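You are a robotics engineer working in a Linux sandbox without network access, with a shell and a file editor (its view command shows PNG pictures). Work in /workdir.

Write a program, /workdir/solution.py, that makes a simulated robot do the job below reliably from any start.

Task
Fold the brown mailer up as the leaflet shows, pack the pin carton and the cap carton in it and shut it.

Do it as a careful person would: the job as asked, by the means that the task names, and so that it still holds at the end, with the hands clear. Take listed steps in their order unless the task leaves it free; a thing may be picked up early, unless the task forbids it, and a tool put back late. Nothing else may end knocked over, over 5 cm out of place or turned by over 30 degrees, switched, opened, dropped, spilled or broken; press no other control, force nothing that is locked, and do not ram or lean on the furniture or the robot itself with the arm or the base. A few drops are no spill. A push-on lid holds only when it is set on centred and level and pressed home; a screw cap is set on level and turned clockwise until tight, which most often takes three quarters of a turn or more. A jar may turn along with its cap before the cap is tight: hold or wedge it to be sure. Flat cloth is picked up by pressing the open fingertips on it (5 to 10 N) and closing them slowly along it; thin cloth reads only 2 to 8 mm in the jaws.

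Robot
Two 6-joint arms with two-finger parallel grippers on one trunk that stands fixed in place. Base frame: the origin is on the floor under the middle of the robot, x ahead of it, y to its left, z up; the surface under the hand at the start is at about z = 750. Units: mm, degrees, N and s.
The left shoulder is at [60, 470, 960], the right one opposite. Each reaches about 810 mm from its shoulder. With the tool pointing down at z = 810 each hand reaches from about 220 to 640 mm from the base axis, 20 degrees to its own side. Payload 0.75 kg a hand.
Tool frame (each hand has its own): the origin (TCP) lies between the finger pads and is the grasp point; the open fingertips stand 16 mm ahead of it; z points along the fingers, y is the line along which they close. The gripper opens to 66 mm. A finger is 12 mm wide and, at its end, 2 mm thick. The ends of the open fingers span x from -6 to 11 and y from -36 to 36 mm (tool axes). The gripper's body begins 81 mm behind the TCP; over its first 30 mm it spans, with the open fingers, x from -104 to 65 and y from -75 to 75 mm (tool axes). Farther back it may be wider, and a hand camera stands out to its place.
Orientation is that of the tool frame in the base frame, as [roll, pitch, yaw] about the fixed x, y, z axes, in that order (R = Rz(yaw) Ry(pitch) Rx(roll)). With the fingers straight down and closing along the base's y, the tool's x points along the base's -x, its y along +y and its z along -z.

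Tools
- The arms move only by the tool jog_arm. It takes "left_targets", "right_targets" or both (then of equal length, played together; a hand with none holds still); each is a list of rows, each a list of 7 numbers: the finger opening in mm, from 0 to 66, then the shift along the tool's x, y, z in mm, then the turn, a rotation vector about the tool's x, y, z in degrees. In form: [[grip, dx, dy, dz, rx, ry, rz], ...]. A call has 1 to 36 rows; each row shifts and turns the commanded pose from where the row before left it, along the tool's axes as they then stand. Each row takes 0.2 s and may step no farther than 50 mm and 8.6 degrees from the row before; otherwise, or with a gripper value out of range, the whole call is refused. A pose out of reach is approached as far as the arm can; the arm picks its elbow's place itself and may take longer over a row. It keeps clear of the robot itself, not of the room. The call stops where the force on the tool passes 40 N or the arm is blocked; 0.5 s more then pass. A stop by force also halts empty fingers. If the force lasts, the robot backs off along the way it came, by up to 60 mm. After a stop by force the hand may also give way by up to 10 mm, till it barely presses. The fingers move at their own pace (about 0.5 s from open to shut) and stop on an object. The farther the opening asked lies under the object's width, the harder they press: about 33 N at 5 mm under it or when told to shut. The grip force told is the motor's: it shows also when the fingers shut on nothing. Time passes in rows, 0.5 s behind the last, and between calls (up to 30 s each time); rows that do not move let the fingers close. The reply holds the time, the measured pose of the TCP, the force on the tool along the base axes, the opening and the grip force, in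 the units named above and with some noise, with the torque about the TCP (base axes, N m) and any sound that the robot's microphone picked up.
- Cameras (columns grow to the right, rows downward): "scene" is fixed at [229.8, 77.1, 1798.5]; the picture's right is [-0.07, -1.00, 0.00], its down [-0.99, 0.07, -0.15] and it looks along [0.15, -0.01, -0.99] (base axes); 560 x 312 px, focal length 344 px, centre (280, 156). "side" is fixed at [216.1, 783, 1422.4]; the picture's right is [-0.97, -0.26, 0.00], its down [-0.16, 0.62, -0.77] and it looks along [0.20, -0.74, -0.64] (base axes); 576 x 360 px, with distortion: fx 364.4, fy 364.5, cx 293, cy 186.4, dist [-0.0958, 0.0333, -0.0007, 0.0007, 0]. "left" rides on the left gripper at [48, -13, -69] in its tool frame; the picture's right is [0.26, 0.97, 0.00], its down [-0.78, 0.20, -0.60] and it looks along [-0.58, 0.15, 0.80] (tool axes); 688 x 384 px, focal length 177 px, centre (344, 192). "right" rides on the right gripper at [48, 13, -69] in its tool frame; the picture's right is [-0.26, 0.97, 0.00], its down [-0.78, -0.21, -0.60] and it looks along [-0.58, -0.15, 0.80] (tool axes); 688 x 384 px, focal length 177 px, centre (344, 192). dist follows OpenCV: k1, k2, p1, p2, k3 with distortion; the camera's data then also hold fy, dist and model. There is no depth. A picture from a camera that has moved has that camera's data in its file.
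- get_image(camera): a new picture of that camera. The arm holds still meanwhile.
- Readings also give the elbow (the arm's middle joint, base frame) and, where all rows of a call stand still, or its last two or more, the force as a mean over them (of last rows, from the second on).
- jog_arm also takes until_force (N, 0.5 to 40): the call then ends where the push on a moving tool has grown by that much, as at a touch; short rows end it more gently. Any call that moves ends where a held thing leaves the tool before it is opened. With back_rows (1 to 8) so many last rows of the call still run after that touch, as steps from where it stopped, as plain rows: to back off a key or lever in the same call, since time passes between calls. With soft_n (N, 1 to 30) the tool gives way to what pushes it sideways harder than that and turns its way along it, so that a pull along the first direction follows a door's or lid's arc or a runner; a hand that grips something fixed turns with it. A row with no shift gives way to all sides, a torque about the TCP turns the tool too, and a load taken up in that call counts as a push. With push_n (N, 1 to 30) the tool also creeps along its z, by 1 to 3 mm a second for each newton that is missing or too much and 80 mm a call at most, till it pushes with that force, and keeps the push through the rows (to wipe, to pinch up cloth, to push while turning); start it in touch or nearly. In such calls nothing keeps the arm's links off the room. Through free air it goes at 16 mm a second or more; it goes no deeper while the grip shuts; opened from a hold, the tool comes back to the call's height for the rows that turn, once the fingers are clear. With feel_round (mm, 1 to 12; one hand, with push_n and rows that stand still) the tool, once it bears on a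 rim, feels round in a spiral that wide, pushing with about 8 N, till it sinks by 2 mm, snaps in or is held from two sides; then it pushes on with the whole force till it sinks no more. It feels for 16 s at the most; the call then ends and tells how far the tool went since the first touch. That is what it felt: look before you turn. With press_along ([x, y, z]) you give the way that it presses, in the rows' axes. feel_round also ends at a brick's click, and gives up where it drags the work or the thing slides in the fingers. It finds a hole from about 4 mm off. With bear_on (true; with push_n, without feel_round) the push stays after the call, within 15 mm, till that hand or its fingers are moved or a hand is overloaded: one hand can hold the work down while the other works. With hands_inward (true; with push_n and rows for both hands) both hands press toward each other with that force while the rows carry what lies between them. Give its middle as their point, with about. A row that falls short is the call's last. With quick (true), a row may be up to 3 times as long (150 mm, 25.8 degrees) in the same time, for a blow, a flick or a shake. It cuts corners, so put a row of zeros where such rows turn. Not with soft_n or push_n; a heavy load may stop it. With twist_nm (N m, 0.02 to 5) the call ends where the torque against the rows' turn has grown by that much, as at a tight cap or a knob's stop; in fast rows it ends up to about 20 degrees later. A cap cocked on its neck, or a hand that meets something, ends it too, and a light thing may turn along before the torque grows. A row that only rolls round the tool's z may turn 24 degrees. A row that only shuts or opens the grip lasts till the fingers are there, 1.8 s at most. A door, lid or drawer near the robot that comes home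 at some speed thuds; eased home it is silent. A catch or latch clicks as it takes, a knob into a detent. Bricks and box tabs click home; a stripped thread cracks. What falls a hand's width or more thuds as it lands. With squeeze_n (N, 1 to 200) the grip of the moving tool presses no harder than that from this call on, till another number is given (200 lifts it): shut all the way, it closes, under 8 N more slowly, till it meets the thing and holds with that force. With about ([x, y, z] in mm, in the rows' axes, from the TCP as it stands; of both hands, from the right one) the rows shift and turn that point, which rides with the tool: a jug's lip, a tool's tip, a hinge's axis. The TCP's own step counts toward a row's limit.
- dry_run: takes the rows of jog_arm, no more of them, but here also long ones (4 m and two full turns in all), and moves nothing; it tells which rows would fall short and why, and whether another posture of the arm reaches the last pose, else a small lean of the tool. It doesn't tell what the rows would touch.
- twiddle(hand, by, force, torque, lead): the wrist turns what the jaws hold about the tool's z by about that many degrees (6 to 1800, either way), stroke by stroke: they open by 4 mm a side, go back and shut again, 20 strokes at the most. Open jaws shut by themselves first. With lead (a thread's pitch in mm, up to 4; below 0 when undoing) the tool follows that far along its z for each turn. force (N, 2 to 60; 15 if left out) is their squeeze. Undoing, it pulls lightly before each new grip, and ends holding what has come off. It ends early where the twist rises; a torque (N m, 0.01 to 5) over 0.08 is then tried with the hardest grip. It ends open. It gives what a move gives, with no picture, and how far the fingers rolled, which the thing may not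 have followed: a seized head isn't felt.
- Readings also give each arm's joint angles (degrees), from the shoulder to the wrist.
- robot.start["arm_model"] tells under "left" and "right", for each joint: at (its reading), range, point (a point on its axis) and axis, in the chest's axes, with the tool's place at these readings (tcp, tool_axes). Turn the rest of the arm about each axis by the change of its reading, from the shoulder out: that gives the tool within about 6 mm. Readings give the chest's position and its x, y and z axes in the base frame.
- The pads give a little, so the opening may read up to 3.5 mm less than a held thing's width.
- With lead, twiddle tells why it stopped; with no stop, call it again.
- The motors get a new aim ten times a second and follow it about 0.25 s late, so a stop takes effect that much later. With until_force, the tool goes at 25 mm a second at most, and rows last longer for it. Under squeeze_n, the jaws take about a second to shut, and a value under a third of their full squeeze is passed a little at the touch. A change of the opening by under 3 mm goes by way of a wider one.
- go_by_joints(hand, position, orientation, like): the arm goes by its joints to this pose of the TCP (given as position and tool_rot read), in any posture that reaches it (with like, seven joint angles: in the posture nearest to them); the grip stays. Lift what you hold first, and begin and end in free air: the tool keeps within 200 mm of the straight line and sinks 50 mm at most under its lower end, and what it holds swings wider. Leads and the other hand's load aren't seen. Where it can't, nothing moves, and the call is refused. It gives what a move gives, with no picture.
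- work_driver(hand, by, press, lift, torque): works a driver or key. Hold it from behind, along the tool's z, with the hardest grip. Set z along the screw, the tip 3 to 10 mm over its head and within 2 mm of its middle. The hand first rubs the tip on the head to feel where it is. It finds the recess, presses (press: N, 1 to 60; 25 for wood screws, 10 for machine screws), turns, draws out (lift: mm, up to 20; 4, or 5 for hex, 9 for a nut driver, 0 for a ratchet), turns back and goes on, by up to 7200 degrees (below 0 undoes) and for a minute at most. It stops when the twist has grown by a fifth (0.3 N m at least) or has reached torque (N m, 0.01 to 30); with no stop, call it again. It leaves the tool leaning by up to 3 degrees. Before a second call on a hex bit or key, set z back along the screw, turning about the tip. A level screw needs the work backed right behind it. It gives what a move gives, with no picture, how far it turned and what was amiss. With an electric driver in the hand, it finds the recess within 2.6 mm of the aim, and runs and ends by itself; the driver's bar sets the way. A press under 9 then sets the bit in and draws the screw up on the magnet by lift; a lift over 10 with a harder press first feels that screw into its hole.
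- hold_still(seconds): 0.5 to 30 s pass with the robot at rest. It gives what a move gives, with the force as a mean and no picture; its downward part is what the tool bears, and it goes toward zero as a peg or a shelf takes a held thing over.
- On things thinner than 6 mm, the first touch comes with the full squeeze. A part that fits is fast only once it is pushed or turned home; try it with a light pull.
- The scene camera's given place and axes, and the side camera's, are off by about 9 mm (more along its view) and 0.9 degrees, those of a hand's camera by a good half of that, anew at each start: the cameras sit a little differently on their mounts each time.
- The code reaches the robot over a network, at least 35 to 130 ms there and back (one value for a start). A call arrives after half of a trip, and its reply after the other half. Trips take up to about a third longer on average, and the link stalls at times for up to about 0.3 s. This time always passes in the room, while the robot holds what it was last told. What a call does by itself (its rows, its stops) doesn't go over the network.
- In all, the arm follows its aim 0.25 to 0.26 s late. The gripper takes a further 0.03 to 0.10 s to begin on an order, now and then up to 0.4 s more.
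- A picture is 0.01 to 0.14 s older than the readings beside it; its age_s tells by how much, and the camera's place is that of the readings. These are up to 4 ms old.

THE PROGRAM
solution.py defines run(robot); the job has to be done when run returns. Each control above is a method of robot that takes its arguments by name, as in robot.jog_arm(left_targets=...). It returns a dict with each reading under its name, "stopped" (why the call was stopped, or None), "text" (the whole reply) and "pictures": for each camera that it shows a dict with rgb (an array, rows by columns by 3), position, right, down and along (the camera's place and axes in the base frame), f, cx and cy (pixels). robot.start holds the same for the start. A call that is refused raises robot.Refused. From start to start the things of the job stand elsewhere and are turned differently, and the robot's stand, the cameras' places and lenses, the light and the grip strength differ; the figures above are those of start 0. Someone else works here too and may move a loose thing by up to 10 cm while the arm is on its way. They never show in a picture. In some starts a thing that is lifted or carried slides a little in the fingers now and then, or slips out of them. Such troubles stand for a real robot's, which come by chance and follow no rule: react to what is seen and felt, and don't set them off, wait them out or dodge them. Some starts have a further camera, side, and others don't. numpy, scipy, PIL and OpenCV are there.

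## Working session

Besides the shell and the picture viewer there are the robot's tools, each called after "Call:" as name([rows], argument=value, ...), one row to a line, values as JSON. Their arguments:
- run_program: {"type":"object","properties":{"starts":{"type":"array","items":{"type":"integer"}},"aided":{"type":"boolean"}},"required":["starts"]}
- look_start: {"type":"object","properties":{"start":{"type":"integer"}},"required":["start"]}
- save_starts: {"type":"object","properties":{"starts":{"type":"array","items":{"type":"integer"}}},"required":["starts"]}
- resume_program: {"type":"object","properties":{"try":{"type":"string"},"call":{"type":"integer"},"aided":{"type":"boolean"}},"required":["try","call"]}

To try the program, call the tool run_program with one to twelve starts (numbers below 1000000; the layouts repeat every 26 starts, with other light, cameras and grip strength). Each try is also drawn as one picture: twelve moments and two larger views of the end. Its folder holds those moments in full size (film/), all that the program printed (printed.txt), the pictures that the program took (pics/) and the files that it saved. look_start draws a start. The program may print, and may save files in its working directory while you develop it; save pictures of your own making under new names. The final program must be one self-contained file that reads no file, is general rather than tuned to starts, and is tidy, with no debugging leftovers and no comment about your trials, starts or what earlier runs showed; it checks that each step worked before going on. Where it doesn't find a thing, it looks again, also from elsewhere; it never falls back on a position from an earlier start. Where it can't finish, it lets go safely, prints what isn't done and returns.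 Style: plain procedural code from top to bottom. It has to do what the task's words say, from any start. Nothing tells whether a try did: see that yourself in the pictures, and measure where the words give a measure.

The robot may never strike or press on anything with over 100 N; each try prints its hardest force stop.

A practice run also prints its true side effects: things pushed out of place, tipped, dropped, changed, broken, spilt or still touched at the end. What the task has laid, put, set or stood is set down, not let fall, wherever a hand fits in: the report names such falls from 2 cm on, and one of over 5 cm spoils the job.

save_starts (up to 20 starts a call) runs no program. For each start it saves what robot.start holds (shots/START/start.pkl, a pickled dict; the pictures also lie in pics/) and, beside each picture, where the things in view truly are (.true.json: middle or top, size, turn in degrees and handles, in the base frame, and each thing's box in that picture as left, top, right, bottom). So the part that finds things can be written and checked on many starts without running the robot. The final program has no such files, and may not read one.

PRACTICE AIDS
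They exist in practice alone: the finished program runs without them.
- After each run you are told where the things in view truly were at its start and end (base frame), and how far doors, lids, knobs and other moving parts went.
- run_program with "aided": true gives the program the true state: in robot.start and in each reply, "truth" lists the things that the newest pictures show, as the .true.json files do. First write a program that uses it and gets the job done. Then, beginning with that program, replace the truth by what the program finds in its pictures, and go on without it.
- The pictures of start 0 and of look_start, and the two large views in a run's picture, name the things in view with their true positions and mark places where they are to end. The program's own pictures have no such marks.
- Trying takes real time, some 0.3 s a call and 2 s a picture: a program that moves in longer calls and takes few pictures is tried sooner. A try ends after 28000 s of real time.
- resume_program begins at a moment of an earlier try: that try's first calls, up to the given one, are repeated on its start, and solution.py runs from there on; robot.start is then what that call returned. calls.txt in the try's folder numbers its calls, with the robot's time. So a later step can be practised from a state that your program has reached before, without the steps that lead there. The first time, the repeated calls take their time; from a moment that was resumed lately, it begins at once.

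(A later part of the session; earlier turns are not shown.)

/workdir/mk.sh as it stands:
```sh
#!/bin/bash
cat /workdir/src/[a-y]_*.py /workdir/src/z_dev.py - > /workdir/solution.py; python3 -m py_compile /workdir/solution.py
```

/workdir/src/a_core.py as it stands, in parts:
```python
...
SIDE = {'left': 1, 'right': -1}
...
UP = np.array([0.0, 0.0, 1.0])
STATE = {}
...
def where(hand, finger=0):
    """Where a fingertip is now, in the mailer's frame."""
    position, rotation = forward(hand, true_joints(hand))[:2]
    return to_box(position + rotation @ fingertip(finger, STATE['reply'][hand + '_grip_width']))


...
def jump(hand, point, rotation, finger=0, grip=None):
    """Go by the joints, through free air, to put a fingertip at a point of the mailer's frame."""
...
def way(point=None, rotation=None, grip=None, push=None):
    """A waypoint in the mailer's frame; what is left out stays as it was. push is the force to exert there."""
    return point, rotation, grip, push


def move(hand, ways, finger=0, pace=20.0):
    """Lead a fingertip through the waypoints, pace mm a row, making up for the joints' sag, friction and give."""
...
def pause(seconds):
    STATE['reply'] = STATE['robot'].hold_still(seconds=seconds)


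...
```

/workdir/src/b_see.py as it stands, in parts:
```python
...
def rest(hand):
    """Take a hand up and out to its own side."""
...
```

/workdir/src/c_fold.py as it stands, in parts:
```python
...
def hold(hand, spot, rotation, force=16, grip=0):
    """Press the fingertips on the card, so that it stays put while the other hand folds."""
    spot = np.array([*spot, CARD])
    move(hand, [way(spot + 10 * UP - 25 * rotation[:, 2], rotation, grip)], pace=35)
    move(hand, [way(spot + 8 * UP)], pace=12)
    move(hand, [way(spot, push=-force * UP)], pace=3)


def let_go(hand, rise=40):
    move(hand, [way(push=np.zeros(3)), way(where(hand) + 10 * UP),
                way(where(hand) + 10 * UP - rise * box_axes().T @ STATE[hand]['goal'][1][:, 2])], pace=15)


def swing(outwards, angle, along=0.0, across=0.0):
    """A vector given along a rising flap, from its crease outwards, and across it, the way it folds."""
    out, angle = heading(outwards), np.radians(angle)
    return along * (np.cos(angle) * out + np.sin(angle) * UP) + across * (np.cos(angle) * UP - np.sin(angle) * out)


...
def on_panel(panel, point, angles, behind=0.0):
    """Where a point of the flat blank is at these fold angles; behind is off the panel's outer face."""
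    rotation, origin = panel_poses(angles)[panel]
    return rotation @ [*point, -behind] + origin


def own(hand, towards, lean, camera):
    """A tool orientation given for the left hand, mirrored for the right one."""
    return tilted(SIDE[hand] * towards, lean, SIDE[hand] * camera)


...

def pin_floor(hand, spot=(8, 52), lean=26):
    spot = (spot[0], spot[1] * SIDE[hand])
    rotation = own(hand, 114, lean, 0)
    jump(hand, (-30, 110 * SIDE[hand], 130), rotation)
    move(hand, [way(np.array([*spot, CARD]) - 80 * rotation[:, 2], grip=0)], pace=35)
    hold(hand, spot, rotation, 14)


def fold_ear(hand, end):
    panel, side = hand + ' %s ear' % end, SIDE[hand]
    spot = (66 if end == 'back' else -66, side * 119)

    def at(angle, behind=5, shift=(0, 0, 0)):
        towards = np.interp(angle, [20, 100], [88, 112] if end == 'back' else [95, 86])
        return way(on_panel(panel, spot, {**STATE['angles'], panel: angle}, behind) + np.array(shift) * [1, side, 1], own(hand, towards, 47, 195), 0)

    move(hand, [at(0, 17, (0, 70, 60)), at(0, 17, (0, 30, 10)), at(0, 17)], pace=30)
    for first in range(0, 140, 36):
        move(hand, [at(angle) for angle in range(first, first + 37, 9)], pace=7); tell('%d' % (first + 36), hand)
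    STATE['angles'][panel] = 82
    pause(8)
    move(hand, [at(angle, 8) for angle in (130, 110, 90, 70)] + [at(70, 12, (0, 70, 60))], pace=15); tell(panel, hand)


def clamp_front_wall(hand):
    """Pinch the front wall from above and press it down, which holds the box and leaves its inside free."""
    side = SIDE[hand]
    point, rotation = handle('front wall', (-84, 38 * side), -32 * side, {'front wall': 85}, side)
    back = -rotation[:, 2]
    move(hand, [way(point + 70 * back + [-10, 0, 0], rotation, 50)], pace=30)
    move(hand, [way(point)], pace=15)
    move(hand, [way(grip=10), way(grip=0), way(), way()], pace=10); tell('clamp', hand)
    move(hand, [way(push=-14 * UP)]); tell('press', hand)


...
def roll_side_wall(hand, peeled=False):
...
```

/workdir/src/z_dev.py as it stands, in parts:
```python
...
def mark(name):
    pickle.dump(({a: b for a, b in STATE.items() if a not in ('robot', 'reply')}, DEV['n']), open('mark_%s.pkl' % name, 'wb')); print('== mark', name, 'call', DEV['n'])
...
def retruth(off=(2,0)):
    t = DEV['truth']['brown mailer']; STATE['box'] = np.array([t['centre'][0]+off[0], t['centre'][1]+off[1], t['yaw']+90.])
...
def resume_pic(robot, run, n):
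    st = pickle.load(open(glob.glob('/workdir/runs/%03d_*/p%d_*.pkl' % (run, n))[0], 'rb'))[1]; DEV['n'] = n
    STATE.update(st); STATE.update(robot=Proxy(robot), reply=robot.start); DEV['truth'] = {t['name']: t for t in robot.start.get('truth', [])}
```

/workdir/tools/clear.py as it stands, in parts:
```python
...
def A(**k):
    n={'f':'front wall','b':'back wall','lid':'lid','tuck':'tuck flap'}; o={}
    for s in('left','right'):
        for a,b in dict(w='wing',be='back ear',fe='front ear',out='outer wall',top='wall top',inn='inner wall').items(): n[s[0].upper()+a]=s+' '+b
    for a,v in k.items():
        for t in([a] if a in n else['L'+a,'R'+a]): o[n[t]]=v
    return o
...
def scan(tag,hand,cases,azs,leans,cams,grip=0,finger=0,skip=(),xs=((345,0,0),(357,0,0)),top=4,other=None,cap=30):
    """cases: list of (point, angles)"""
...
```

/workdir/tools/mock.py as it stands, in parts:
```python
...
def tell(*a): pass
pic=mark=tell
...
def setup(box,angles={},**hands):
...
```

Call:
resume_program(try="034_start5", call=81, aided=true)

```text
start 5: the program ran to its end; ended at 497 s after 55 calls; force stops 0; side effects: sample mailer is still touched; picture: runs/042_start5/film.png
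truly, at the start (base frame, mm): brown mailer middle [347.0, 13.0, 751.0], turned -97.0 degrees; pin carton middle [307.0, 330.0, 758.0], turned -135.0 degrees; brown mailer inside top [351.0, 13.0, 753.0], turned -97.0 degrees; cap carton middle [402.0, -326.0, 759.0], turned 80.0 degrees; brown mailer right inner wall middle [324.0, -168.0, 751.0], turned to -0.0 degrees (shut 90.0, open 0.0); brown mailer right wall top middle [328.0, -136.0, 751.0], turned to -0.0 degrees (shut 90.0, open 0.0); brown mailer left outer wall middle [363.0, 130.0, 751.0], turned to -0.0 degrees (shut 90.0, open 0.0); brown mailer right back ear middle [412.0, -103.0, 751.0], turned to 0.0 degrees (shut 90.0, open 0.0); brown mailer left front ear middle [282.0, 130.0, 751.0], turned to -0.0 degrees (shut 90.0, open 0.0); brown mailer right outer wall middle [332.0, -104.0, 751.0], turned to -0.0 degrees (shut 90.0, open 0.0); brown mailer left wall top middle [367.0, 163.0, 751.0], turned to -0.0 degrees (shut 90.0, open 0.0); brown mailer left inner wall middle [371.0, 195.0, 751.0], turned to -0.0 degrees (shut 90.0, open 0.0); brown mailer left back ear middle [440.0, 110.0, 751.0], turned to 0.0 degrees (shut 90.0, open 0.0); brown mailer right lid wing middle [494.0, -105.0, 751.0], turned to 0.0 degrees (shut 90.0, open 0.0); brown mailer front wall middle [267.0, 24.0, 751.0], turned to 0.0 degrees (shut 90.0, open 0.0); brown mailer right front ear middle [255.0, -83.0, 751.0], turned to -0.0 degrees (shut 90.0, open 0.0)
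truly, at the end (base frame, mm): brown mailer middle [384.0, 3.0, 751.0], turned -94.0 degrees; pin carton middle [307.0, 330.0, 758.0], turned -135.0 degrees; brown mailer inside top [388.0, 2.0, 753.0], turned -94.0 degrees; cap carton middle [402.0, -326.0, 759.0], turned 80.0 degrees; brown mailer left outer wall middle [391.0, 121.0, 752.0], turned to 0.2 degrees (shut 90.0, open 0.0); brown mailer left back ear middle [449.0, 106.0, 779.0], turned to -0.0 degrees (shut 90.0, open 0.0); brown mailer front wall middle [331.0, 6.0, 781.0], turned to 87.8 degrees (shut 90.0, open 0.0); brown mailer left wall top middle [393.0, 153.0, 752.0], turned to 0.6 degrees (shut 90.0, open 0.0); brown mailer left front ear middle [333.0, 113.0, 779.0], turned to -13.1 degrees (shut 90.0, open 0.0); brown mailer left inner wall middle [396.0, 185.0, 752.0], turned to -0.0 degrees (shut 90.0, open 0.0); brown mailer back wall middle [442.0, -1.0, 780.0], turned to 76.0 degrees (shut 90.0, open 0.0); brown mailer left lid wing middle [467.0, 96.0, 857.0], turned to 0.2 degrees (shut 90.0, open 0.0); brown mailer right front ear middle [319.0, -100.0, 779.0], turned to -13.1 degrees (shut 90.0, open 0.0); brown mailer lid middle [461.0, -2.0, 857.0], turned to 0.2 degrees (shut 90.0, open 0.0); brown mailer right outer wall middle [376.0, -115.0, 752.0], turned to 0.1 degrees (shut 90.0, open 0.0); brown mailer right back ear middle [435.0, -108.0, 779.0], turned to -0.7 degrees (shut 90.0, open 0.0)
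truly, parts that move: brown mailer right inner wall turns from 90 (shut) to 0 (open) degrees: -0 at the start, -0 to -0 on the way, -0 at the end; brown mailer right wall top turns from 90 (shut) to 0 (open) degrees: -0 at the start, -0 to -0 on the way, -0 at the end; brown mailer left outer wall turns from 90 (shut) to 0 (open) degrees: -0 at the start, -0 to 0.2 on the way, 0.2 at the end; brown mailer right back ear turns from 90 (shut) to 0 (open) degrees: 0 at the start, -1 to 0 on the way, -0.7 at the end; brown mailer left front ear turns from 90 (shut) to 0 (open) degrees: -0 at the start, -27.9 to -0 on the way, -13.1 at the end; brown mailer right outer wall turns from 90 (shut) to 0 (open) degrees: -0 at the start, -0 to 0.1 on the way, 0.1 at the end; brown mailer left wall top turns from 90 (shut) to 0 (open) degrees: -0 at the start, -0 to 0.9 on the way, 0.6 at the end; brown mailer left inner wall turns from 90 (shut) to 0 (open) degrees: -0 at the start, -0 to -0 on the way, -0 at the end
start 81.1
93 1 [5] 98.3 98.3 -> 81.1 81.1 [-2 0 1 y0] b=76 f=81
143 3 [30] 142.3 142.3 -> 84.9 84.9 [-1 1 1 y0] Lfe=-6 Rfe=-6 b=76 f=85
143 6 [30, 30, 30] 146.6 146.9 -> 87.8 87.8 [2 2 1 y1] Lfe=-13 Rfe=-13 b=76 f=88
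143 3 [1] 143.6 143.7 -> 87.8 87.8 [2 2 1 y1] Lfe=-13 Rfe=-13 b=76 f=88
143 3 [1] 143.5 143.5 -> 87.8 87.8 [2 2 1 y1] Lfe=-13 Rfe=-13 b=76 f=88
87.7
93 1 [20] 96.0 96.2 -> 87.8 87.8 [2 2 1 y1] Lfe=-13 Rfe=-13 b=76 f=88
```

```bash
cd /workdir
cat > /tmp/s1.py <<'E'
exec(open('/workdir/tools/clear.py').read())
exec(open('/workdir/src/c_fold.py').read())
xs=((325,0,0),(385,0,0))
for ths in ((72,80),(95,110),(125,147)):
  for b in (40,65):
    cs=[]
    for th in ths:
      an=A(f=88,b=th,w=10)
      cs.append((on_panel('back wall',(100,b),an,12 if th==72 else 6),an))
    scan('%s %s'%(b,ths),'left',cs,range(20,110,10),(30,40,50,60),(90,120,150,180,210,240,270),xs=xs,top=10,cap=22)
E
python3 /tmp/s1.py; ls runs/042_start5/*.pkl | tail -30 | tr '\n' ' '
```

```text
40 (72, 80) 0:50,30,90 0:50,30,120 0:50,30,150 0:50,30,180 0:50,30,210 0:50,30,240 0:50,30,270 0:60,30,90 0:60,30,120 0:60,30,150
65 (72, 80) 4:50,50,90 4:50,50,270 3:60,60,180 2:60,60,90 2:60,60,270 1:50,50,120 1:50,50,150 1:50,50,240 1:60,60,120 1:60,60,150
40 (95, 110) 10:50,60,150 8:50,60,90 8:50,60,180 8:50,60,270 7:40,40,240 7:50,50,90 7:50,50,150 7:50,50,180 7:50,50,270 7:50,60,120
65 (95, 110) 12:40,50,90 12:40,50,270 11:50,60,150 10:40,40,180 10:40,50,120 10:40,50,210 10:40,50,240 9:40,40,90 9:40,40,270 9:50,50,90
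40 (125, 147) 20:30,30,150 20:30,40,270 19:30,30,180 19:30,30,240 19:40,40,150 19:40,40,240 18:30,30,90 18:30,30,120 18:30,30,210 18:30,30,270
65 (125, 147) 22:30,40,150 22:30,40,240 21:20,30,90 21:20,30,150 21:20,30,180 21:20,30,270 21:30,40,90 21:30,40,120 21:30,40,180 21:30,40,210
runs/042_start5/log.pkl runs/042_start5/p101_right.pkl runs/042_start5/p105_right.pkl runs/042_start5/p107_right.pkl runs/042_start5/p109_right.pkl runs/042_start5/p111_right.pkl runs/042_start5/p113_right.pkl runs/042_start5/p115_right.pkl runs/042_start5/p117_right.pkl runs/042_start5/p119_right.pkl runs/042_start5/p121_right.pkl runs/042_start5/p123_right.pkl runs/042_start5/p125_right.pkl runs/042_start5/p128_right.pkl runs/042_start5/p130_right.pkl runs/042_start5/p132_right.pkl runs/042_start5/p134_right.pkl runs/042_start5/p136_right.pkl runs/042_start5/p83_right.pkl runs/042_start5/p85_right.pkl runs/042_start5/p87_right.pkl runs/042_start5/p89_right.pkl runs/042_start5/p91_right.pkl runs/042_start5/p93_right.pkl runs/042_start5/p95_right.pkl runs/042_start5/p97_right.pkl runs/042_start5/p99_right.pkl 
```

```bash
cd /workdir && python3 - <<'E'
s=open('src/c_fold.py').read()
a=s.index('def fold_ear'); b=s.index('def clamp_front_wall')
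s=s[:a]+'''def pin_side(hand):
    rotation = own(hand, 90, 40, 90)
    jump(hand, (0, 220 * SIDE[hand], 110), rotation, grip=66)
    hold(hand, (0, 146 * SIDE[hand]), rotation, 15, 66)


def press_back_wall(hand):
    side = SIDE[hand]

    def at(angle, b=66, behind=4, rise=0, force=0):
        towards, lean = (np.interp(angle, [80, 105, 140], values) for values in ([60, 48, 40], [57, 48, 30]))
        return way(on_panel('back wall', (101, side * b), {'back wall': angle}, behind) + rise * UP, own(hand, towards, lean, 180), 0, -force * UP)

    start = min(STATE['angles']['back wall'], 82)
    jump(hand, (20, 240 * side, 130), own(hand, 70, 50, 180), grip=0)
    move(hand, [at(start, 190, 22, 30), at(start, 120, 20), at(start, 66, 14)], pace=25); tell('behind', hand)
    move(hand, [at(angle, force=angle / 100) for angle in range(int(start), 141, 6)], pace=6); tell('140', hand)
    move(hand, [at(147, behind=2, force=7)], pace=3); tell('147', hand)
    pause(10)
    move(hand, [at(angle) for angle in range(140, 85, -6)] + [at(84, 66, 12), at(84, 130, 18), at(84, 200, 20, 50)], pace=15); tell('back', hand)
    STATE['angles']['back wall'] = 88


def fold_ear(hand, end):
    panel, side = hand + ' %s ear' % end, SIDE[hand]

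    def at(angle, behind=5, shift=(0, 0, 0)):
        towards = np.interp(angle, [20, 100], [88, 114] if end == 'back' else [95, 82])
        radius = np.interp(angle, [0, 80, 110, 130, 150], [35, 25, 27, 32, 41])
        spot = (61 if end == 'back' else -61, side * (84.8 + radius))
        return way(on_panel(panel, spot, {**STATE['angles'], panel: angle}, behind) + np.array(shift) * [1, side, 1], own(hand, towards, 47, 195), 0)

    move(hand, [at(-15, 12, (0, 70, 60)), at(-15, 12, (0, 30, 10)), at(-15, 12)], pace=30)
    for first in range(0, 140, 50):
        move(hand, [at(angle + 2) for angle in range(first, first + 51, 10)], pace=7); tell('%d' % (first + 50), hand)
    STATE['angles'][panel] = 88
    pause(8)
    move(hand, [at(angle, 8) for angle in (130, 110, 90)] + [at(80, 12, (0, 12, 6)), at(80, 12, (0, 70, 60))], pace=15); tell(panel, hand)


'''+s[b:]
open('src/c_fold.py','w').write(s)
E
python3 tools/mock.py <<'E'
setup((378,0,0),A(f=88,b=76,Rw=9,fe=-13))
pin_side('left')
SKIP|={'back wall','lid','right wing','right back ear','left wing','left back ear','tuck flap'}
press_back_wall('right')
SKIP.clear()
let_go('left',70); rest('left')
pin_floor('left')
jump('right',(-60,-240,130),own('right',90,47,195))
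SKIP|={'right front ear','right back ear'}
fold_ear('right','front')
fold_ear('right','back')
E
./mk.sh <<'E'
def trial(robot):
    resume_pic(robot,42,136); retruth(); STATE['angles'].update({'back wall':76,'front wall':88})
    move('right',[way((-100,0,110)),way((-60,-200,130))],pace=40); rest('right')
    let_go('left',70); rest('left'); pin_side('left'); retruth(); mark('pinside')
    press_back_wall('right')
    let_go('left',70); rest('left'); pin_floor('left'); retruth(); mark('walls')
    jump('right',(-60,-240,130),own('right',90,47,195))
    fold_ear('right','front')
    fold_ear('right','back'); mark('ears')
    jump('right',(-22,-260,110),own('right',90,33,180))
    roll_side_wall('right'); pic('right')
    pause(3); tell('held','right');
    move('right',[way(grip=14),way(),way()]); tell('open14','right')
    move('right',[way(grip=50),way(),way()]); tell('open50','right')
E
```

```text
pin_floor:140>hold:14 l move cam/Lwing 5@1
pin_floor:140>hold:15 l move cam/lid 2@2; cam/Lwing 0@2
pin_floor:140>hold:16 l move cam/lid 2@3; cam/Lwing 0@3
fold_ear:177 r move motor/Rwing 5@7
fold_ear:177 r move rail/Rwing 2@7
fold_ear:177 r move rail/Rwing 0@1
fold_ear:177 r move motor/Rwing 5@7
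```

Call:
resume_program(try="042_start5", call=136, aided=true)

```text
start 5: the program ran to its end; ended at 674 s after 60 calls; force stops 0; side effects: sample mailer is still touched; sample mailer right inner is still touched; picture: runs/043_start5/film.png
truly, at the start (base frame, mm): brown mailer middle [347.0, 13.0, 751.0], turned -97.0 degrees; pin carton middle [307.0, 330.0, 758.0], turned -135.0 degrees; brown mailer inside top [351.0, 13.0, 753.0], turned -97.0 degrees; cap carton middle [402.0, -326.0, 759.0], turned 80.0 degrees; brown mailer right inner wall middle [324.0, -168.0, 751.0], turned to -0.0 degrees (shut 90.0, open 0.0); brown mailer right wall top middle [328.0, -136.0, 751.0], turned to -0.0 degrees (shut 90.0, open 0.0); brown mailer left outer wall middle [363.0, 130.0, 751.0], turned to -0.0 degrees (shut 90.0, open 0.0); brown mailer right back ear middle [412.0, -103.0, 751.0], turned to 0.0 degrees (shut 90.0, open 0.0); brown mailer left front ear middle [282.0, 130.0, 751.0], turned to -0.0 degrees (shut 90.0, open 0.0); brown mailer right outer wall middle [332.0, -104.0, 751.0], turned to -0.0 degrees (shut 90.0, open 0.0); brown mailer left wall top middle [367.0, 163.0, 751.0], turned to -0.0 degrees (shut 90.0, open 0.0); brown mailer left inner wall middle [371.0, 195.0, 751.0], turned to -0.0 degrees (shut 90.0, open 0.0); brown mailer left back ear middle [440.0, 110.0, 751.0], turned to 0.0 degrees (shut 90.0, open 0.0); brown mailer right lid wing middle [494.0, -105.0, 751.0], turned to 0.0 degrees (shut 90.0, open 0.0); brown mailer front wall middle [267.0, 24.0, 751.0], turned to 0.0 degrees (shut 90.0, open 0.0); brown mailer right front ear middle [255.0, -83.0, 751.0], turned to -0.0 degrees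 (shut 90.0, open 0.0)
truly, at the end (base frame, mm): brown mailer middle [384.0, -3.0, 751.0], turned -95.0 degrees; pin carton middle [307.0, 330.0, 758.0], turned -135.0 degrees; brown mailer inside top [388.0, -4.0, 753.0], turned -95.0 degrees; cap carton middle [402.0, -326.0, 759.0], turned 80.0 degrees; brown mailer right outer wall middle [376.0, -92.0, 781.0], turned to 88.9 degrees (shut 90.0, open 0.0); brown mailer right inner wall middle [378.0, -74.0, 790.0], turned to 106.8 degrees (shut 90.0, open 0.0); brown mailer right front ear middle [344.0, -85.0, 783.0], turned to 89.2 degrees (shut 90.0, open 0.0); brown mailer right wall top middle [376.0, -90.0, 813.0], turned to 47.0 degrees (shut 90.0, open 0.0); brown mailer right back ear middle [419.0, -92.0, 786.0], turned to 88.9 degrees (shut 90.0, open 0.0); brown mailer left outer wall middle [393.0, 114.0, 752.0], turned to 0.1 degrees (shut 90.0, open 0.0); brown mailer left back ear middle [456.0, 99.0, 777.0], turned to -1.0 degrees (shut 90.0, open 0.0); brown mailer left front ear middle [332.0, 108.0, 779.0], turned to -13.0 degrees (shut 90.0, open 0.0); brown mailer front wall middle [328.0, 1.0, 780.0], turned to 81.7 degrees (shut 90.0, open 0.0); brown mailer left wall top middle [396.0, 147.0, 752.0], turned to -0.3 degrees (shut 90.0, open 0.0); brown mailer back wall middle [447.0, -9.0, 779.0], turned to 66.1 degrees (shut 90.0, open 0.0); brown mailer right lid wing middle [460.0, -105.0, 856.0], turned to 35.0 degrees (shut 90.0, open 0.0)
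truly, parts that move: brown mailer right inner wall turns from 90 (shut) to 0 (open) degrees: -0 at the start, -0.1 to 123.1 on the way, 106.8 at the end; brown mailer right wall top turns from 90 (shut) to 0 (open) degrees: -0 at the start, -0.1 to 63.4 on the way, 47 at the end; brown mailer left outer wall turns from 90 (shut) to 0 (open) degrees: -0 at the start, -0.1 to 0.6 on the way, 0.1 at the end; brown mailer right back ear turns from 90 (shut) to 0 (open) degrees: 0 at the start, -8.2 to 140.6 on the way, 88.9 at the end; brown mailer left front ear turns from 90 (shut) to 0 (open) degrees: -0 at the start, -27.9 to -0 on the way, -13 at the end; brown mailer right outer wall turns from 90 (shut) to 0 (open) degrees: -0 at the start, -0.1 to 93.3 on the way, 88.9 at the end; brown mailer left wall top turns from 90 (shut) to 0 (open) degrees: -0 at the start, -0.9 to 0.9 on the way, -0.3 at the end; brown mailer left inner wall turns from 90 (shut) to 0 (open) degrees: -0 at the start, -0 to 1.1 on the way, 0.5 at the end
(2 -0 -1) [-2 0 1 y0] Lbe=-1 Lfe=-13 Rbe=44 Rfe=88 Rlidw=9 b=87 f=84
167 100 r(31 -90 9) e(6.4 -5.0 -2.3) F(1 -4 0) [-2 0 1 y0] Lbe=-1 Lfe=-13 Rbe=88 Rfe=88 Rlidw=61 b=82 f=84
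168 150 r(27 -56 5) e(-0.2 -4.4 -6.2) F(-1 -1 -1) [-2 0 1 y0] Lbe=-1 Lfe=-13 Rbe=140 Rfe=88 Rlidw=35 b=70 f=84
170 right back ear r(30 -173 67) e(0.1 -1.1 -4.5) F(-1 -1 -1) [-2 0 1 y0] Lbe=-1 Lfe=-13 Rbe=83 Rlidw=35 b=67 f=83
== mark ears call 170
174 down r(-22 -220 -1) e(0.4 -1.8 -1.6) F(-2 -2 5) [-2 0 1 y0] Lbe=-1 Lfe=-13 Rbe=83 Rfe=82 b=67 f=83
175 edge r(-22 -211 -1) e(0.4 -0.2 0.1) F(-2 -12 4) [-2 0 1 y0] Lbe=-1 Lfe=-13 Rbe=83 Rfe=82 b=67 f=83
177 peel r(-24 -193 42) e(-1.7 -1.5 -2.1) F(-2 -9 6) [-2 1 1 y-1] Lbe=-1 Lfe=-13 Rbe=83 Rfe=82 Rin=39 Rtop=8 b=67 f=83
179 set r(-21 -214 43) e(0.6 -0.8 -3.4) F(0 -1 -1) [-2 1 1 y-1] Lbe=-1 Lfe=-13 Rbe=83 Rfe=82 Rin=18 b=67 f=83
180 low r(-12 -223 4) e(-2.1 -0.9 -3.0) F(-2 -1 -0) [-1 1 1 y-1] Lbe=-1 Lfe=-13 Rin=18 b=67 f=83
== mark lowright call 180
182 over r(4 -52 69) e(3.7 -0.2 2.3) F(-0 -2 3) [-1 1 1 y0] Lfe=-13 Rbe=96 Rfe=102 Rin=39 Rlidw=35 Rout=92 Rtop=45 b=67 f=82
183 comb r(4 -54 56) e(3.5 0.4 2.5) F(0 -1 2) [-1 1 1 y0] Lfe=-13 Rbe=96 Rfe=90 Rin=46 Rlidw=35 Rout=90 Rtop=63 b=67 f=82
184 lost r(6 -75 40) e(4.4 -0.5 4.2) F(-0 0 1) g33.5 [-1 1 1 y0] Lfe=-13 Rbe=88 Rfe=89 Rin=70 Rlidw=35 Rout=88 Rtop=63 b=67 f=82
186 comb r(6 -62 45) e(5.8 -1.9 4.0) F(3 -0 1) [0 1 1 y0] Lfe=-13 Rbe=89 Rfe=89 Rin=74 Rlidw=35 Rout=88 Rtop=63 b=67 f=82
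187 lost r(8 -77 36) e(7.2 0.6 7.3) F(1 1 2) g25.8 [0 1 1 y0] Lfe=-13 Rbe=89 Rfe=89 Rin=91 Rlidw=35 Rout=88 Rtop=58 b=67 f=82
190 comb r(7 -67 36) e(6.9 -1.3 5.5) F(1 -1 2) [0 0 1 y-1] Lfe=-13 Rbe=89 Rfe=89 Rin=100 Rlidw=35 Rout=89 Rtop=55 b=67 f=82
191 comb r(7 -71 33) e(7.0 2.0 9.8) F(-1 -3 7) g17.3 [-1 0 1 y-1] Lfe=-13 Rbe=89 Rfe=89 Rin=111 Rlidw=35 Rout=89 Rtop=53 b=67 f=82
== mark comb call 191
192 pinch r(7 -84 31) e(7.4 1.2 15.2) F(-2 -5 15) g8.3 [0 1 1 y-1] Lfe=-13 Rbe=90 Rfe=90 Rin=123 Rlidw=35 Rout=90 Rtop=55 b=67 f=82
193 pic right  [0 1 1 y-1] Lfe=-13 Rbe=90 Rfe=90 Rin=123 Rlidw=35 Rout=90 Rtop=55 b=67 f=82
194 held r(8 -84 31) e(7.5 1.5 15.1) F(-1 -4 14) g8.2 [0 1 1 y-1] Lfe=-13 Rbe=90 Rfe=90 Rin=123 Rlidw=35 Rout=90 Rtop=56 b=66 f=82
195 open14 r(5 -83 25) e(5.0 2.3 9.2) F(-1 -1 9) g16.1 [-1 -1 1 y-1] Lfe=-13 Rbe=90 Rfe=90 Rin=122 Rlidw=35 Rout=90 Rtop=46 b=66 f=82
196 open50 r(0 -84 17) e(0.2 0.8 1.1) F(0 -1 -0) [-1 -2 1 y-1] Lfe=-13 Rbe=89 Rfe=89 Rin=107 Rlidw=35 Rout=89 Rtop=47 b=66 f=82
```

```bash
cd /workdir && head -16 runs/043_start5/printed.txt
```

```text
== mark pinside call 144
146 behind r(78 -68 45) e(-0.1 -1.7 -0.6) F(-3 -2 -0) [-2 0 2 y0] Lfe=-13 Rlidw=12 b=74
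147 140 r(27 -70 37) e(7.2 -4.0 -2.3) F(3 2 2) [-3 0 2 y0] Lfe=-13 Lin=1 Rlidw=8 b=130
148 147 r(21 -70 32) e(9.7 -3.7 1.0) F(4 2 7) [-3 0 2 y0] Lbe=-4 Lfe=-13 Lin=1 Rbe=-4 Rfe=-13 Rlidw=8 b=138
150 back r(79 -201 95) e(1.2 -1.4 -3.0) F(2 1 -1) [-4 0 2 y0] Lbe=-1 Lfe=-13 Lin=1 Rbe=-1 Rlidw=9 f=88
== mark walls call 157
160 50 r(-35 -110 7) e(-1.6 -2.8 -4.5) F(-2 -2 0) [-2 0 1 y0] Lbe=-1 Lfe=-13 Rbe=-1 Rfe=42 b=81 f=90
161 100 r(-25 -89 8) e(-0.5 -3.4 -4.2) F(-3 -3 0) [-2 0 1 y0] Lbe=-1 Lfe=-13 Rbe=-1 Rfe=89 b=81 f=89
162 150 r(-23 -54 10) e(3.8 -2.4 -2.0) F(1 -1 -0) [-2 0 1 y0] Lbe=-1 Lfe=-13 Rbe=-1 Rfe=148 b=81 f=84
164 right front ear r(-28 -172 68) e(1.7 0.2 -3.6) F(1 1 -1) [-2 0 1 y0] Lbe=-1 Lfe=-13 Rbe=-1 Rfe=88 b=81 f=84
166 50 r(39 -111 8) e(5.7 -3.6 -3.4) F(2 -0 -1) [-2 0 1 y0] Lbe=-1 Lfe=-13 Rbe=44 Rfe=88 Rlidw=9 b=87 f=84
167 100 r(31 -90 9) e(6.4 -5.0 -2.3) F(1 -4 0) [-2 0 1 y0] Lbe=-1 Lfe=-13 Rbe=88 Rfe=88 Rlidw=61 b=82 f=84
168 150 r(27 -56 5) e(-0.2 -4.4 -6.2) F(-1 -1 -1) [-2 0 1 y0] Lbe=-1 Lfe=-13 Rbe=140 Rfe=88 Rlidw=35 b=70 f=84
170 right back ear r(30 -173 67) e(0.1 -1.1 -4.5) F(-1 -1 -1) [-2 0 1 y0] Lbe=-1 Lfe=-13 Rbe=83 Rlidw=35 b=67 f=83
== mark ears call 170
174 down r(-22 -220 -1) e(0.4 -1.8 -1.6) F(-2 -2 5) [-2 0 1 y0] Lbe=-1 Lfe=-13 Rbe=83 Rfe=82 b=67 f=83
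```

```bash
cd /workdir && cat > /tmp/s1.py <<'E'
exec(open('/workdir/tools/clear.py').read())
exec(open('/workdir/src/c_fold.py').read())
xs=((370,0,0),(390,0,0))
for end,sg in (('front',-1),('back',1)):
  for phis in ((-15,20),(50,80),(100,120),(135,150)):
    cs=[]
    for phi in phis:
      an=A(f=88,b=89,w=12); an['left %s ear'%end]=phi
      r=np.interp(phi, [0, 80, 110, 130, 150], [35, 25, 27, 32, 41])
      cs.append((on_panel('left %s ear'%end,(sg*61,84.8+r),an,5 if phi>0 else 12),an))
    scan('%s %s'%(end,phis),'left',cs,range(70,150,10),(42,48,54),(60,90,120,150,165,180,195,210,225),xs=xs,top=14,skip=('left %s ear'%end,),cap=22)
E
python3 /tmp/s1.py
```

```text
front (-15, 20) 22:70,42,90 22:70,42,180 22:80,42,60 22:80,42,90 22:80,42,165 22:80,42,180 22:80,42,195 22:80,42,210 22:90,42,165 22:90,42,180 22:90,42,195 22:90,42,210 22:90,42,225 22:100,42,150
front (50, 80) 22:80,42,90 22:90,42,195 22:110,48,60 22:110,48,150 21:80,42,180 21:90,42,90 21:90,42,180 21:100,42,120 21:100,42,210 21:110,42,225 21:90,48,90 20:110,42,60 20:100,48,90 20:110,48,165
front (100, 120) 18:90,42,195 17:80,48,180 17:90,48,195 15:90,48,180 14:100,42,210 14:80,48,90 14:100,48,195 14:100,48,210 13:100,42,195 13:90,48,90 13:100,48,120 12:80,42,195 12:100,42,120 11:100,42,225
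front (135, 150) 9:80,48,195 8:90,48,195 5:90,48,210 5:80,54,90 5:90,54,90 5:90,54,180 5:90,54,210 4:90,42,210 4:80,54,180 4:80,54,195 3:90,54,195 2:100,54,195 1:80,42,195 1:90,42,120
back (-15, 20) 22:70,42,195 22:70,48,120 20:90,42,120 20:80,48,120 19:70,48,60 19:80,48,60 19:90,48,90 18:70,48,195 18:80,48,90 18:90,48,60 18:90,48,120 18:100,48,225 18:110,48,120 18:120,48,60
back (50, 80) 19:110,48,165 17:100,48,150 17:110,48,90 17:110,48,180 15:120,48,120 15:120,48,180 15:120,48,195 14:120,48,165 13:110,42,165 13:90,48,225 13:100,48,165 13:110,48,150 13:120,48,150 12:110,48,120
back (100, 120) 14:120,48,120 11:100,48,165 11:110,48,180 11:110,48,195 10:110,48,90 10:100,54,150 10:120,54,90 9:110,42,180 8:100,54,90 8:110,54,165 7:120,48,210 7:110,54,120 7:110,54,150 6:110,42,195
back (135, 150) 4:100,54,90 3:100,54,165 3:100,54,180 2:90,54,150 1:100,42,150 1:100,48,150 1:110,54,210 0:70,42,60 0:70,42,90 0:70,42,120 0:70,42,150 0:70,42,165 0:70,42,180 0:70,42,195
```

```bash
cd /workdir && python3 - <<'E'
s=open('src/c_fold.py').read()
a=s.index('def press_back_wall'); b=s.index('def clamp_front_wall')
s=s[:a]+'''def press_back_wall(hand):
    side = SIDE[hand]

    def at(angle, b=66, behind=4, rise=0, force=0):
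        towards, lean = (np.interp(angle, [80, 105, 140], values) for values in ([60, 48, 40], [57, 48, 30]))
        return way(on_panel('back wall', (103, side * b), {'back wall': angle}, behind) + rise * UP, own(hand, towards, lean, 180), 0,
                   swing(0, angle, 0, force))

    start = min(STATE['angles']['back wall'], 82)
    jump(hand, (20, 240 * side, 130), own(hand, 70, 50, 180), grip=0)
    move(hand, [at(start, 190, 22, 30), at(start, 120, 20), at(start, 66, 14)], pace=25); tell('behind', hand)
    move(hand, [at(angle, force=angle / 100) for angle in range(int(start), 141, 6)], pace=6); tell('140', hand)
    move(hand, [way(where(hand) + swing(0, 140, 0, 10), push=swing(0, 158, 0, 11))], pace=3); tell('147', hand)
    pause(10)
    move(hand, [at(angle) for angle in range(140, 85, -6)] + [at(84, 66, 12), at(84, 130, 18), at(84, 200, 20, 50)], pace=15); tell('back', hand)
    STATE['angles']['back wall'] = 88


def fold_ear(hand, end):
    panel, side = hand + ' %s ear' % end, SIDE[hand]

    def at(angle, behind=5, shift=(0, 0, 0)):
        rotation = own(hand, np.interp(angle, [5, 50], [92, 112]), 48, 172) if end == 'back' else own(hand, 90, 47, 195)
        radius = np.interp(angle, [0, 80, 110, 135], [35, 25, 29, 38])
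        spot = (63 if end == 'back' else -63, side * (84.8 + radius))
        return way(on_panel(panel, spot, {**STATE['angles'], panel: angle}, behind) + np.array(shift) * [1, side, 1], rotation, 0)

    move(hand, [at(-15, 10, (0, 70, 60)), at(-15, 10, (0, 30, 10)), at(-15, 10)], pace=30)
    for first in range(0, 120, 45):
        move(hand, [at(angle) for angle in range(first, first + 46, 9)], pace=7); tell('%d' % (first + 45), hand)
    STATE['angles'][panel] = 78
    pause(7)
    move(hand, [at(angle, 8) for angle in (120, 100, 80)] + [at(72, 12, (0, 12, 6)), at(72, 12, (0, 70, 60))], pace=15); tell(panel, hand)


'''+s[b:]
s=s.replace("def pin_floor(hand, spot=(8, 52), lean=26):","def pin_floor(hand, spot=(-4, 50), lean=25):")
open('src/c_fold.py','w').write(s)
E
python3 tools/mock.py <<'E'
LIM=12
setup((378,0,0),A(f=88,b=89,Rw=10,fe=-13))
pin_floor('left')
jump('right',(-60,-240,130),own('right',90,47,195))
SKIP|={'right front ear','right back ear'}
fold_ear('right','front')
fold_ear('right','back')
jump('right',(-22,-260,110),own('right',90,33,180))
roll_side_wall('right')
E
```

```text
pin_floor:140>hold:15 l move cam/Lwing 10@2; f/front wall 9@2; f/Lfront ear 10@2; cam/lid 11@2
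pin_floor:140>hold:16 l move f/front wall 8@3; f/Lfront ear 8@3; cam/lid 11@3; cam/Lwing 10@3
fold_ear:176 r move rail/Rwing 10@8
fold_ear:178 r move rail/Rwing 9@4
fold_ear:178 r move motor/Rwing 2@6; dummy/Rwing 2@6
fold_ear:181 r move motor/Rwing 10@0
roll_side_wall:218 r move dummy/tuck flap 3@3
roll_side_wall:218 r move dummy/lid 11@2; dummy/tuck flap 0@1; rail/OTHER 21@3
roll_side_wall:220 r move f/front wall 7@1; rail/OTHER 22@0; dummy/lid 5@1; dummy/tuck flap 0@0; dummy/Rwing 11@1
```

```bash
cd /workdir && cat > /tmp/s1.py <<'E'
exec(open('/workdir/tools/clear.py').read())
exec(open('/workdir/src/c_fold.py').read())
xs=((370,0,0),(390,0,0))
for end,sg in (('back',1),):
  for phis in ((-15,20),(50,80),(100,115),(125,135)):
    cs=[]
    for phi in phis:
      an=A(f=88,b=89,w=12); an['left %s ear'%end]=phi
      r=np.interp(phi, [0, 80, 110, 135], [35, 25, 29, 38])
      cs.append((on_panel('left %s ear'%end,(sg*63,84.8+r),an,5 if phi>0 else 10),an))
    scan('%s %s'%(end,phis),'left',cs,range(80,180,10),(30,36,42,48,54),(-15,0,15,30,45,60,90,120),xs=xs,top=18,skip=('left %s ear'%end,),cap=22)
E
python3 /tmp/s1.py
```

```text
back (-15, 20) 22:80,48,45 22:80,48,120 21:80,48,60 20:90,42,120 20:80,48,90 20:90,48,60 20:90,48,90 20:90,48,120 19:100,48,120 19:110,48,120 18:80,42,120 18:120,48,60 17:110,48,45 16:80,42,45 16:90,42,45 16:80,48,-15 16:100,48,90 15:80,48,0
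back (50, 80) 20:120,48,0 18:110,48,0 18:120,48,15 16:100,48,-15 16:110,48,90 16:120,48,120 14:110,48,-15 13:110,42,0 13:110,48,120 12:80,48,120 12:100,48,90 12:140,48,15 12:140,48,90 12:80,54,120 12:90,54,90 12:110,54,60 12:120,54,90 12:120,54,120
back (100, 115) 16:110,48,15 16:120,48,15 14:120,48,120 12:120,54,90 11:100,48,0 11:110,48,90 11:120,48,30 10:170,30,0 10:110,42,15 10:100,54,90 9:110,48,0 9:110,54,120 8:160,30,-15 8:170,30,15 8:160,36,90 8:120,54,30 7:160,30,15 7:170,30,-15
back (125, 135) 12:160,30,0 12:170,30,0 10:170,30,90 10:100,54,90 8:150,30,-15 8:150,30,15 8:160,30,-15 8:160,30,15 8:120,48,120 7:150,30,60 7:120,48,30 6:150,30,0 6:170,30,-15 6:170,30,15 6:170,30,120 6:160,36,0 6:160,36,90 6:100,48,15
```

```bash
cd /workdir; wc -l src/*.py tools/*.py; cat mk.sh
```

```text
  238 src/a_core.py
  280 src/b_see.py
  220 src/c_fold.py
   59 src/z_dev.py
   12 tools/cal1.py
   34 tools/cal2.py
   14 tools/cal3.py
   18 tools/cal4.py
   69 tools/clear.py
   18 tools/geo.py
   68 tools/lib0.py
  141 tools/lib1.py
   56 tools/mock.py
   12 tools/mont.py
   17 tools/shape.py
   16 tools/t1.py
   26 tools/t2.py
   13 tools/t3.py
    5 tools/t4.py
    9 tools/t5.py
   15 tools/t6.py
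   19 tools/v.py
   84 tools/vis.py
 1443 total
#!/bin/bash
cat /workdir/src/[a-y]_*.py /workdir/src/z_dev.py - > /workdir/solution.py; python3 -m py_compile /workdir/solution.py
```

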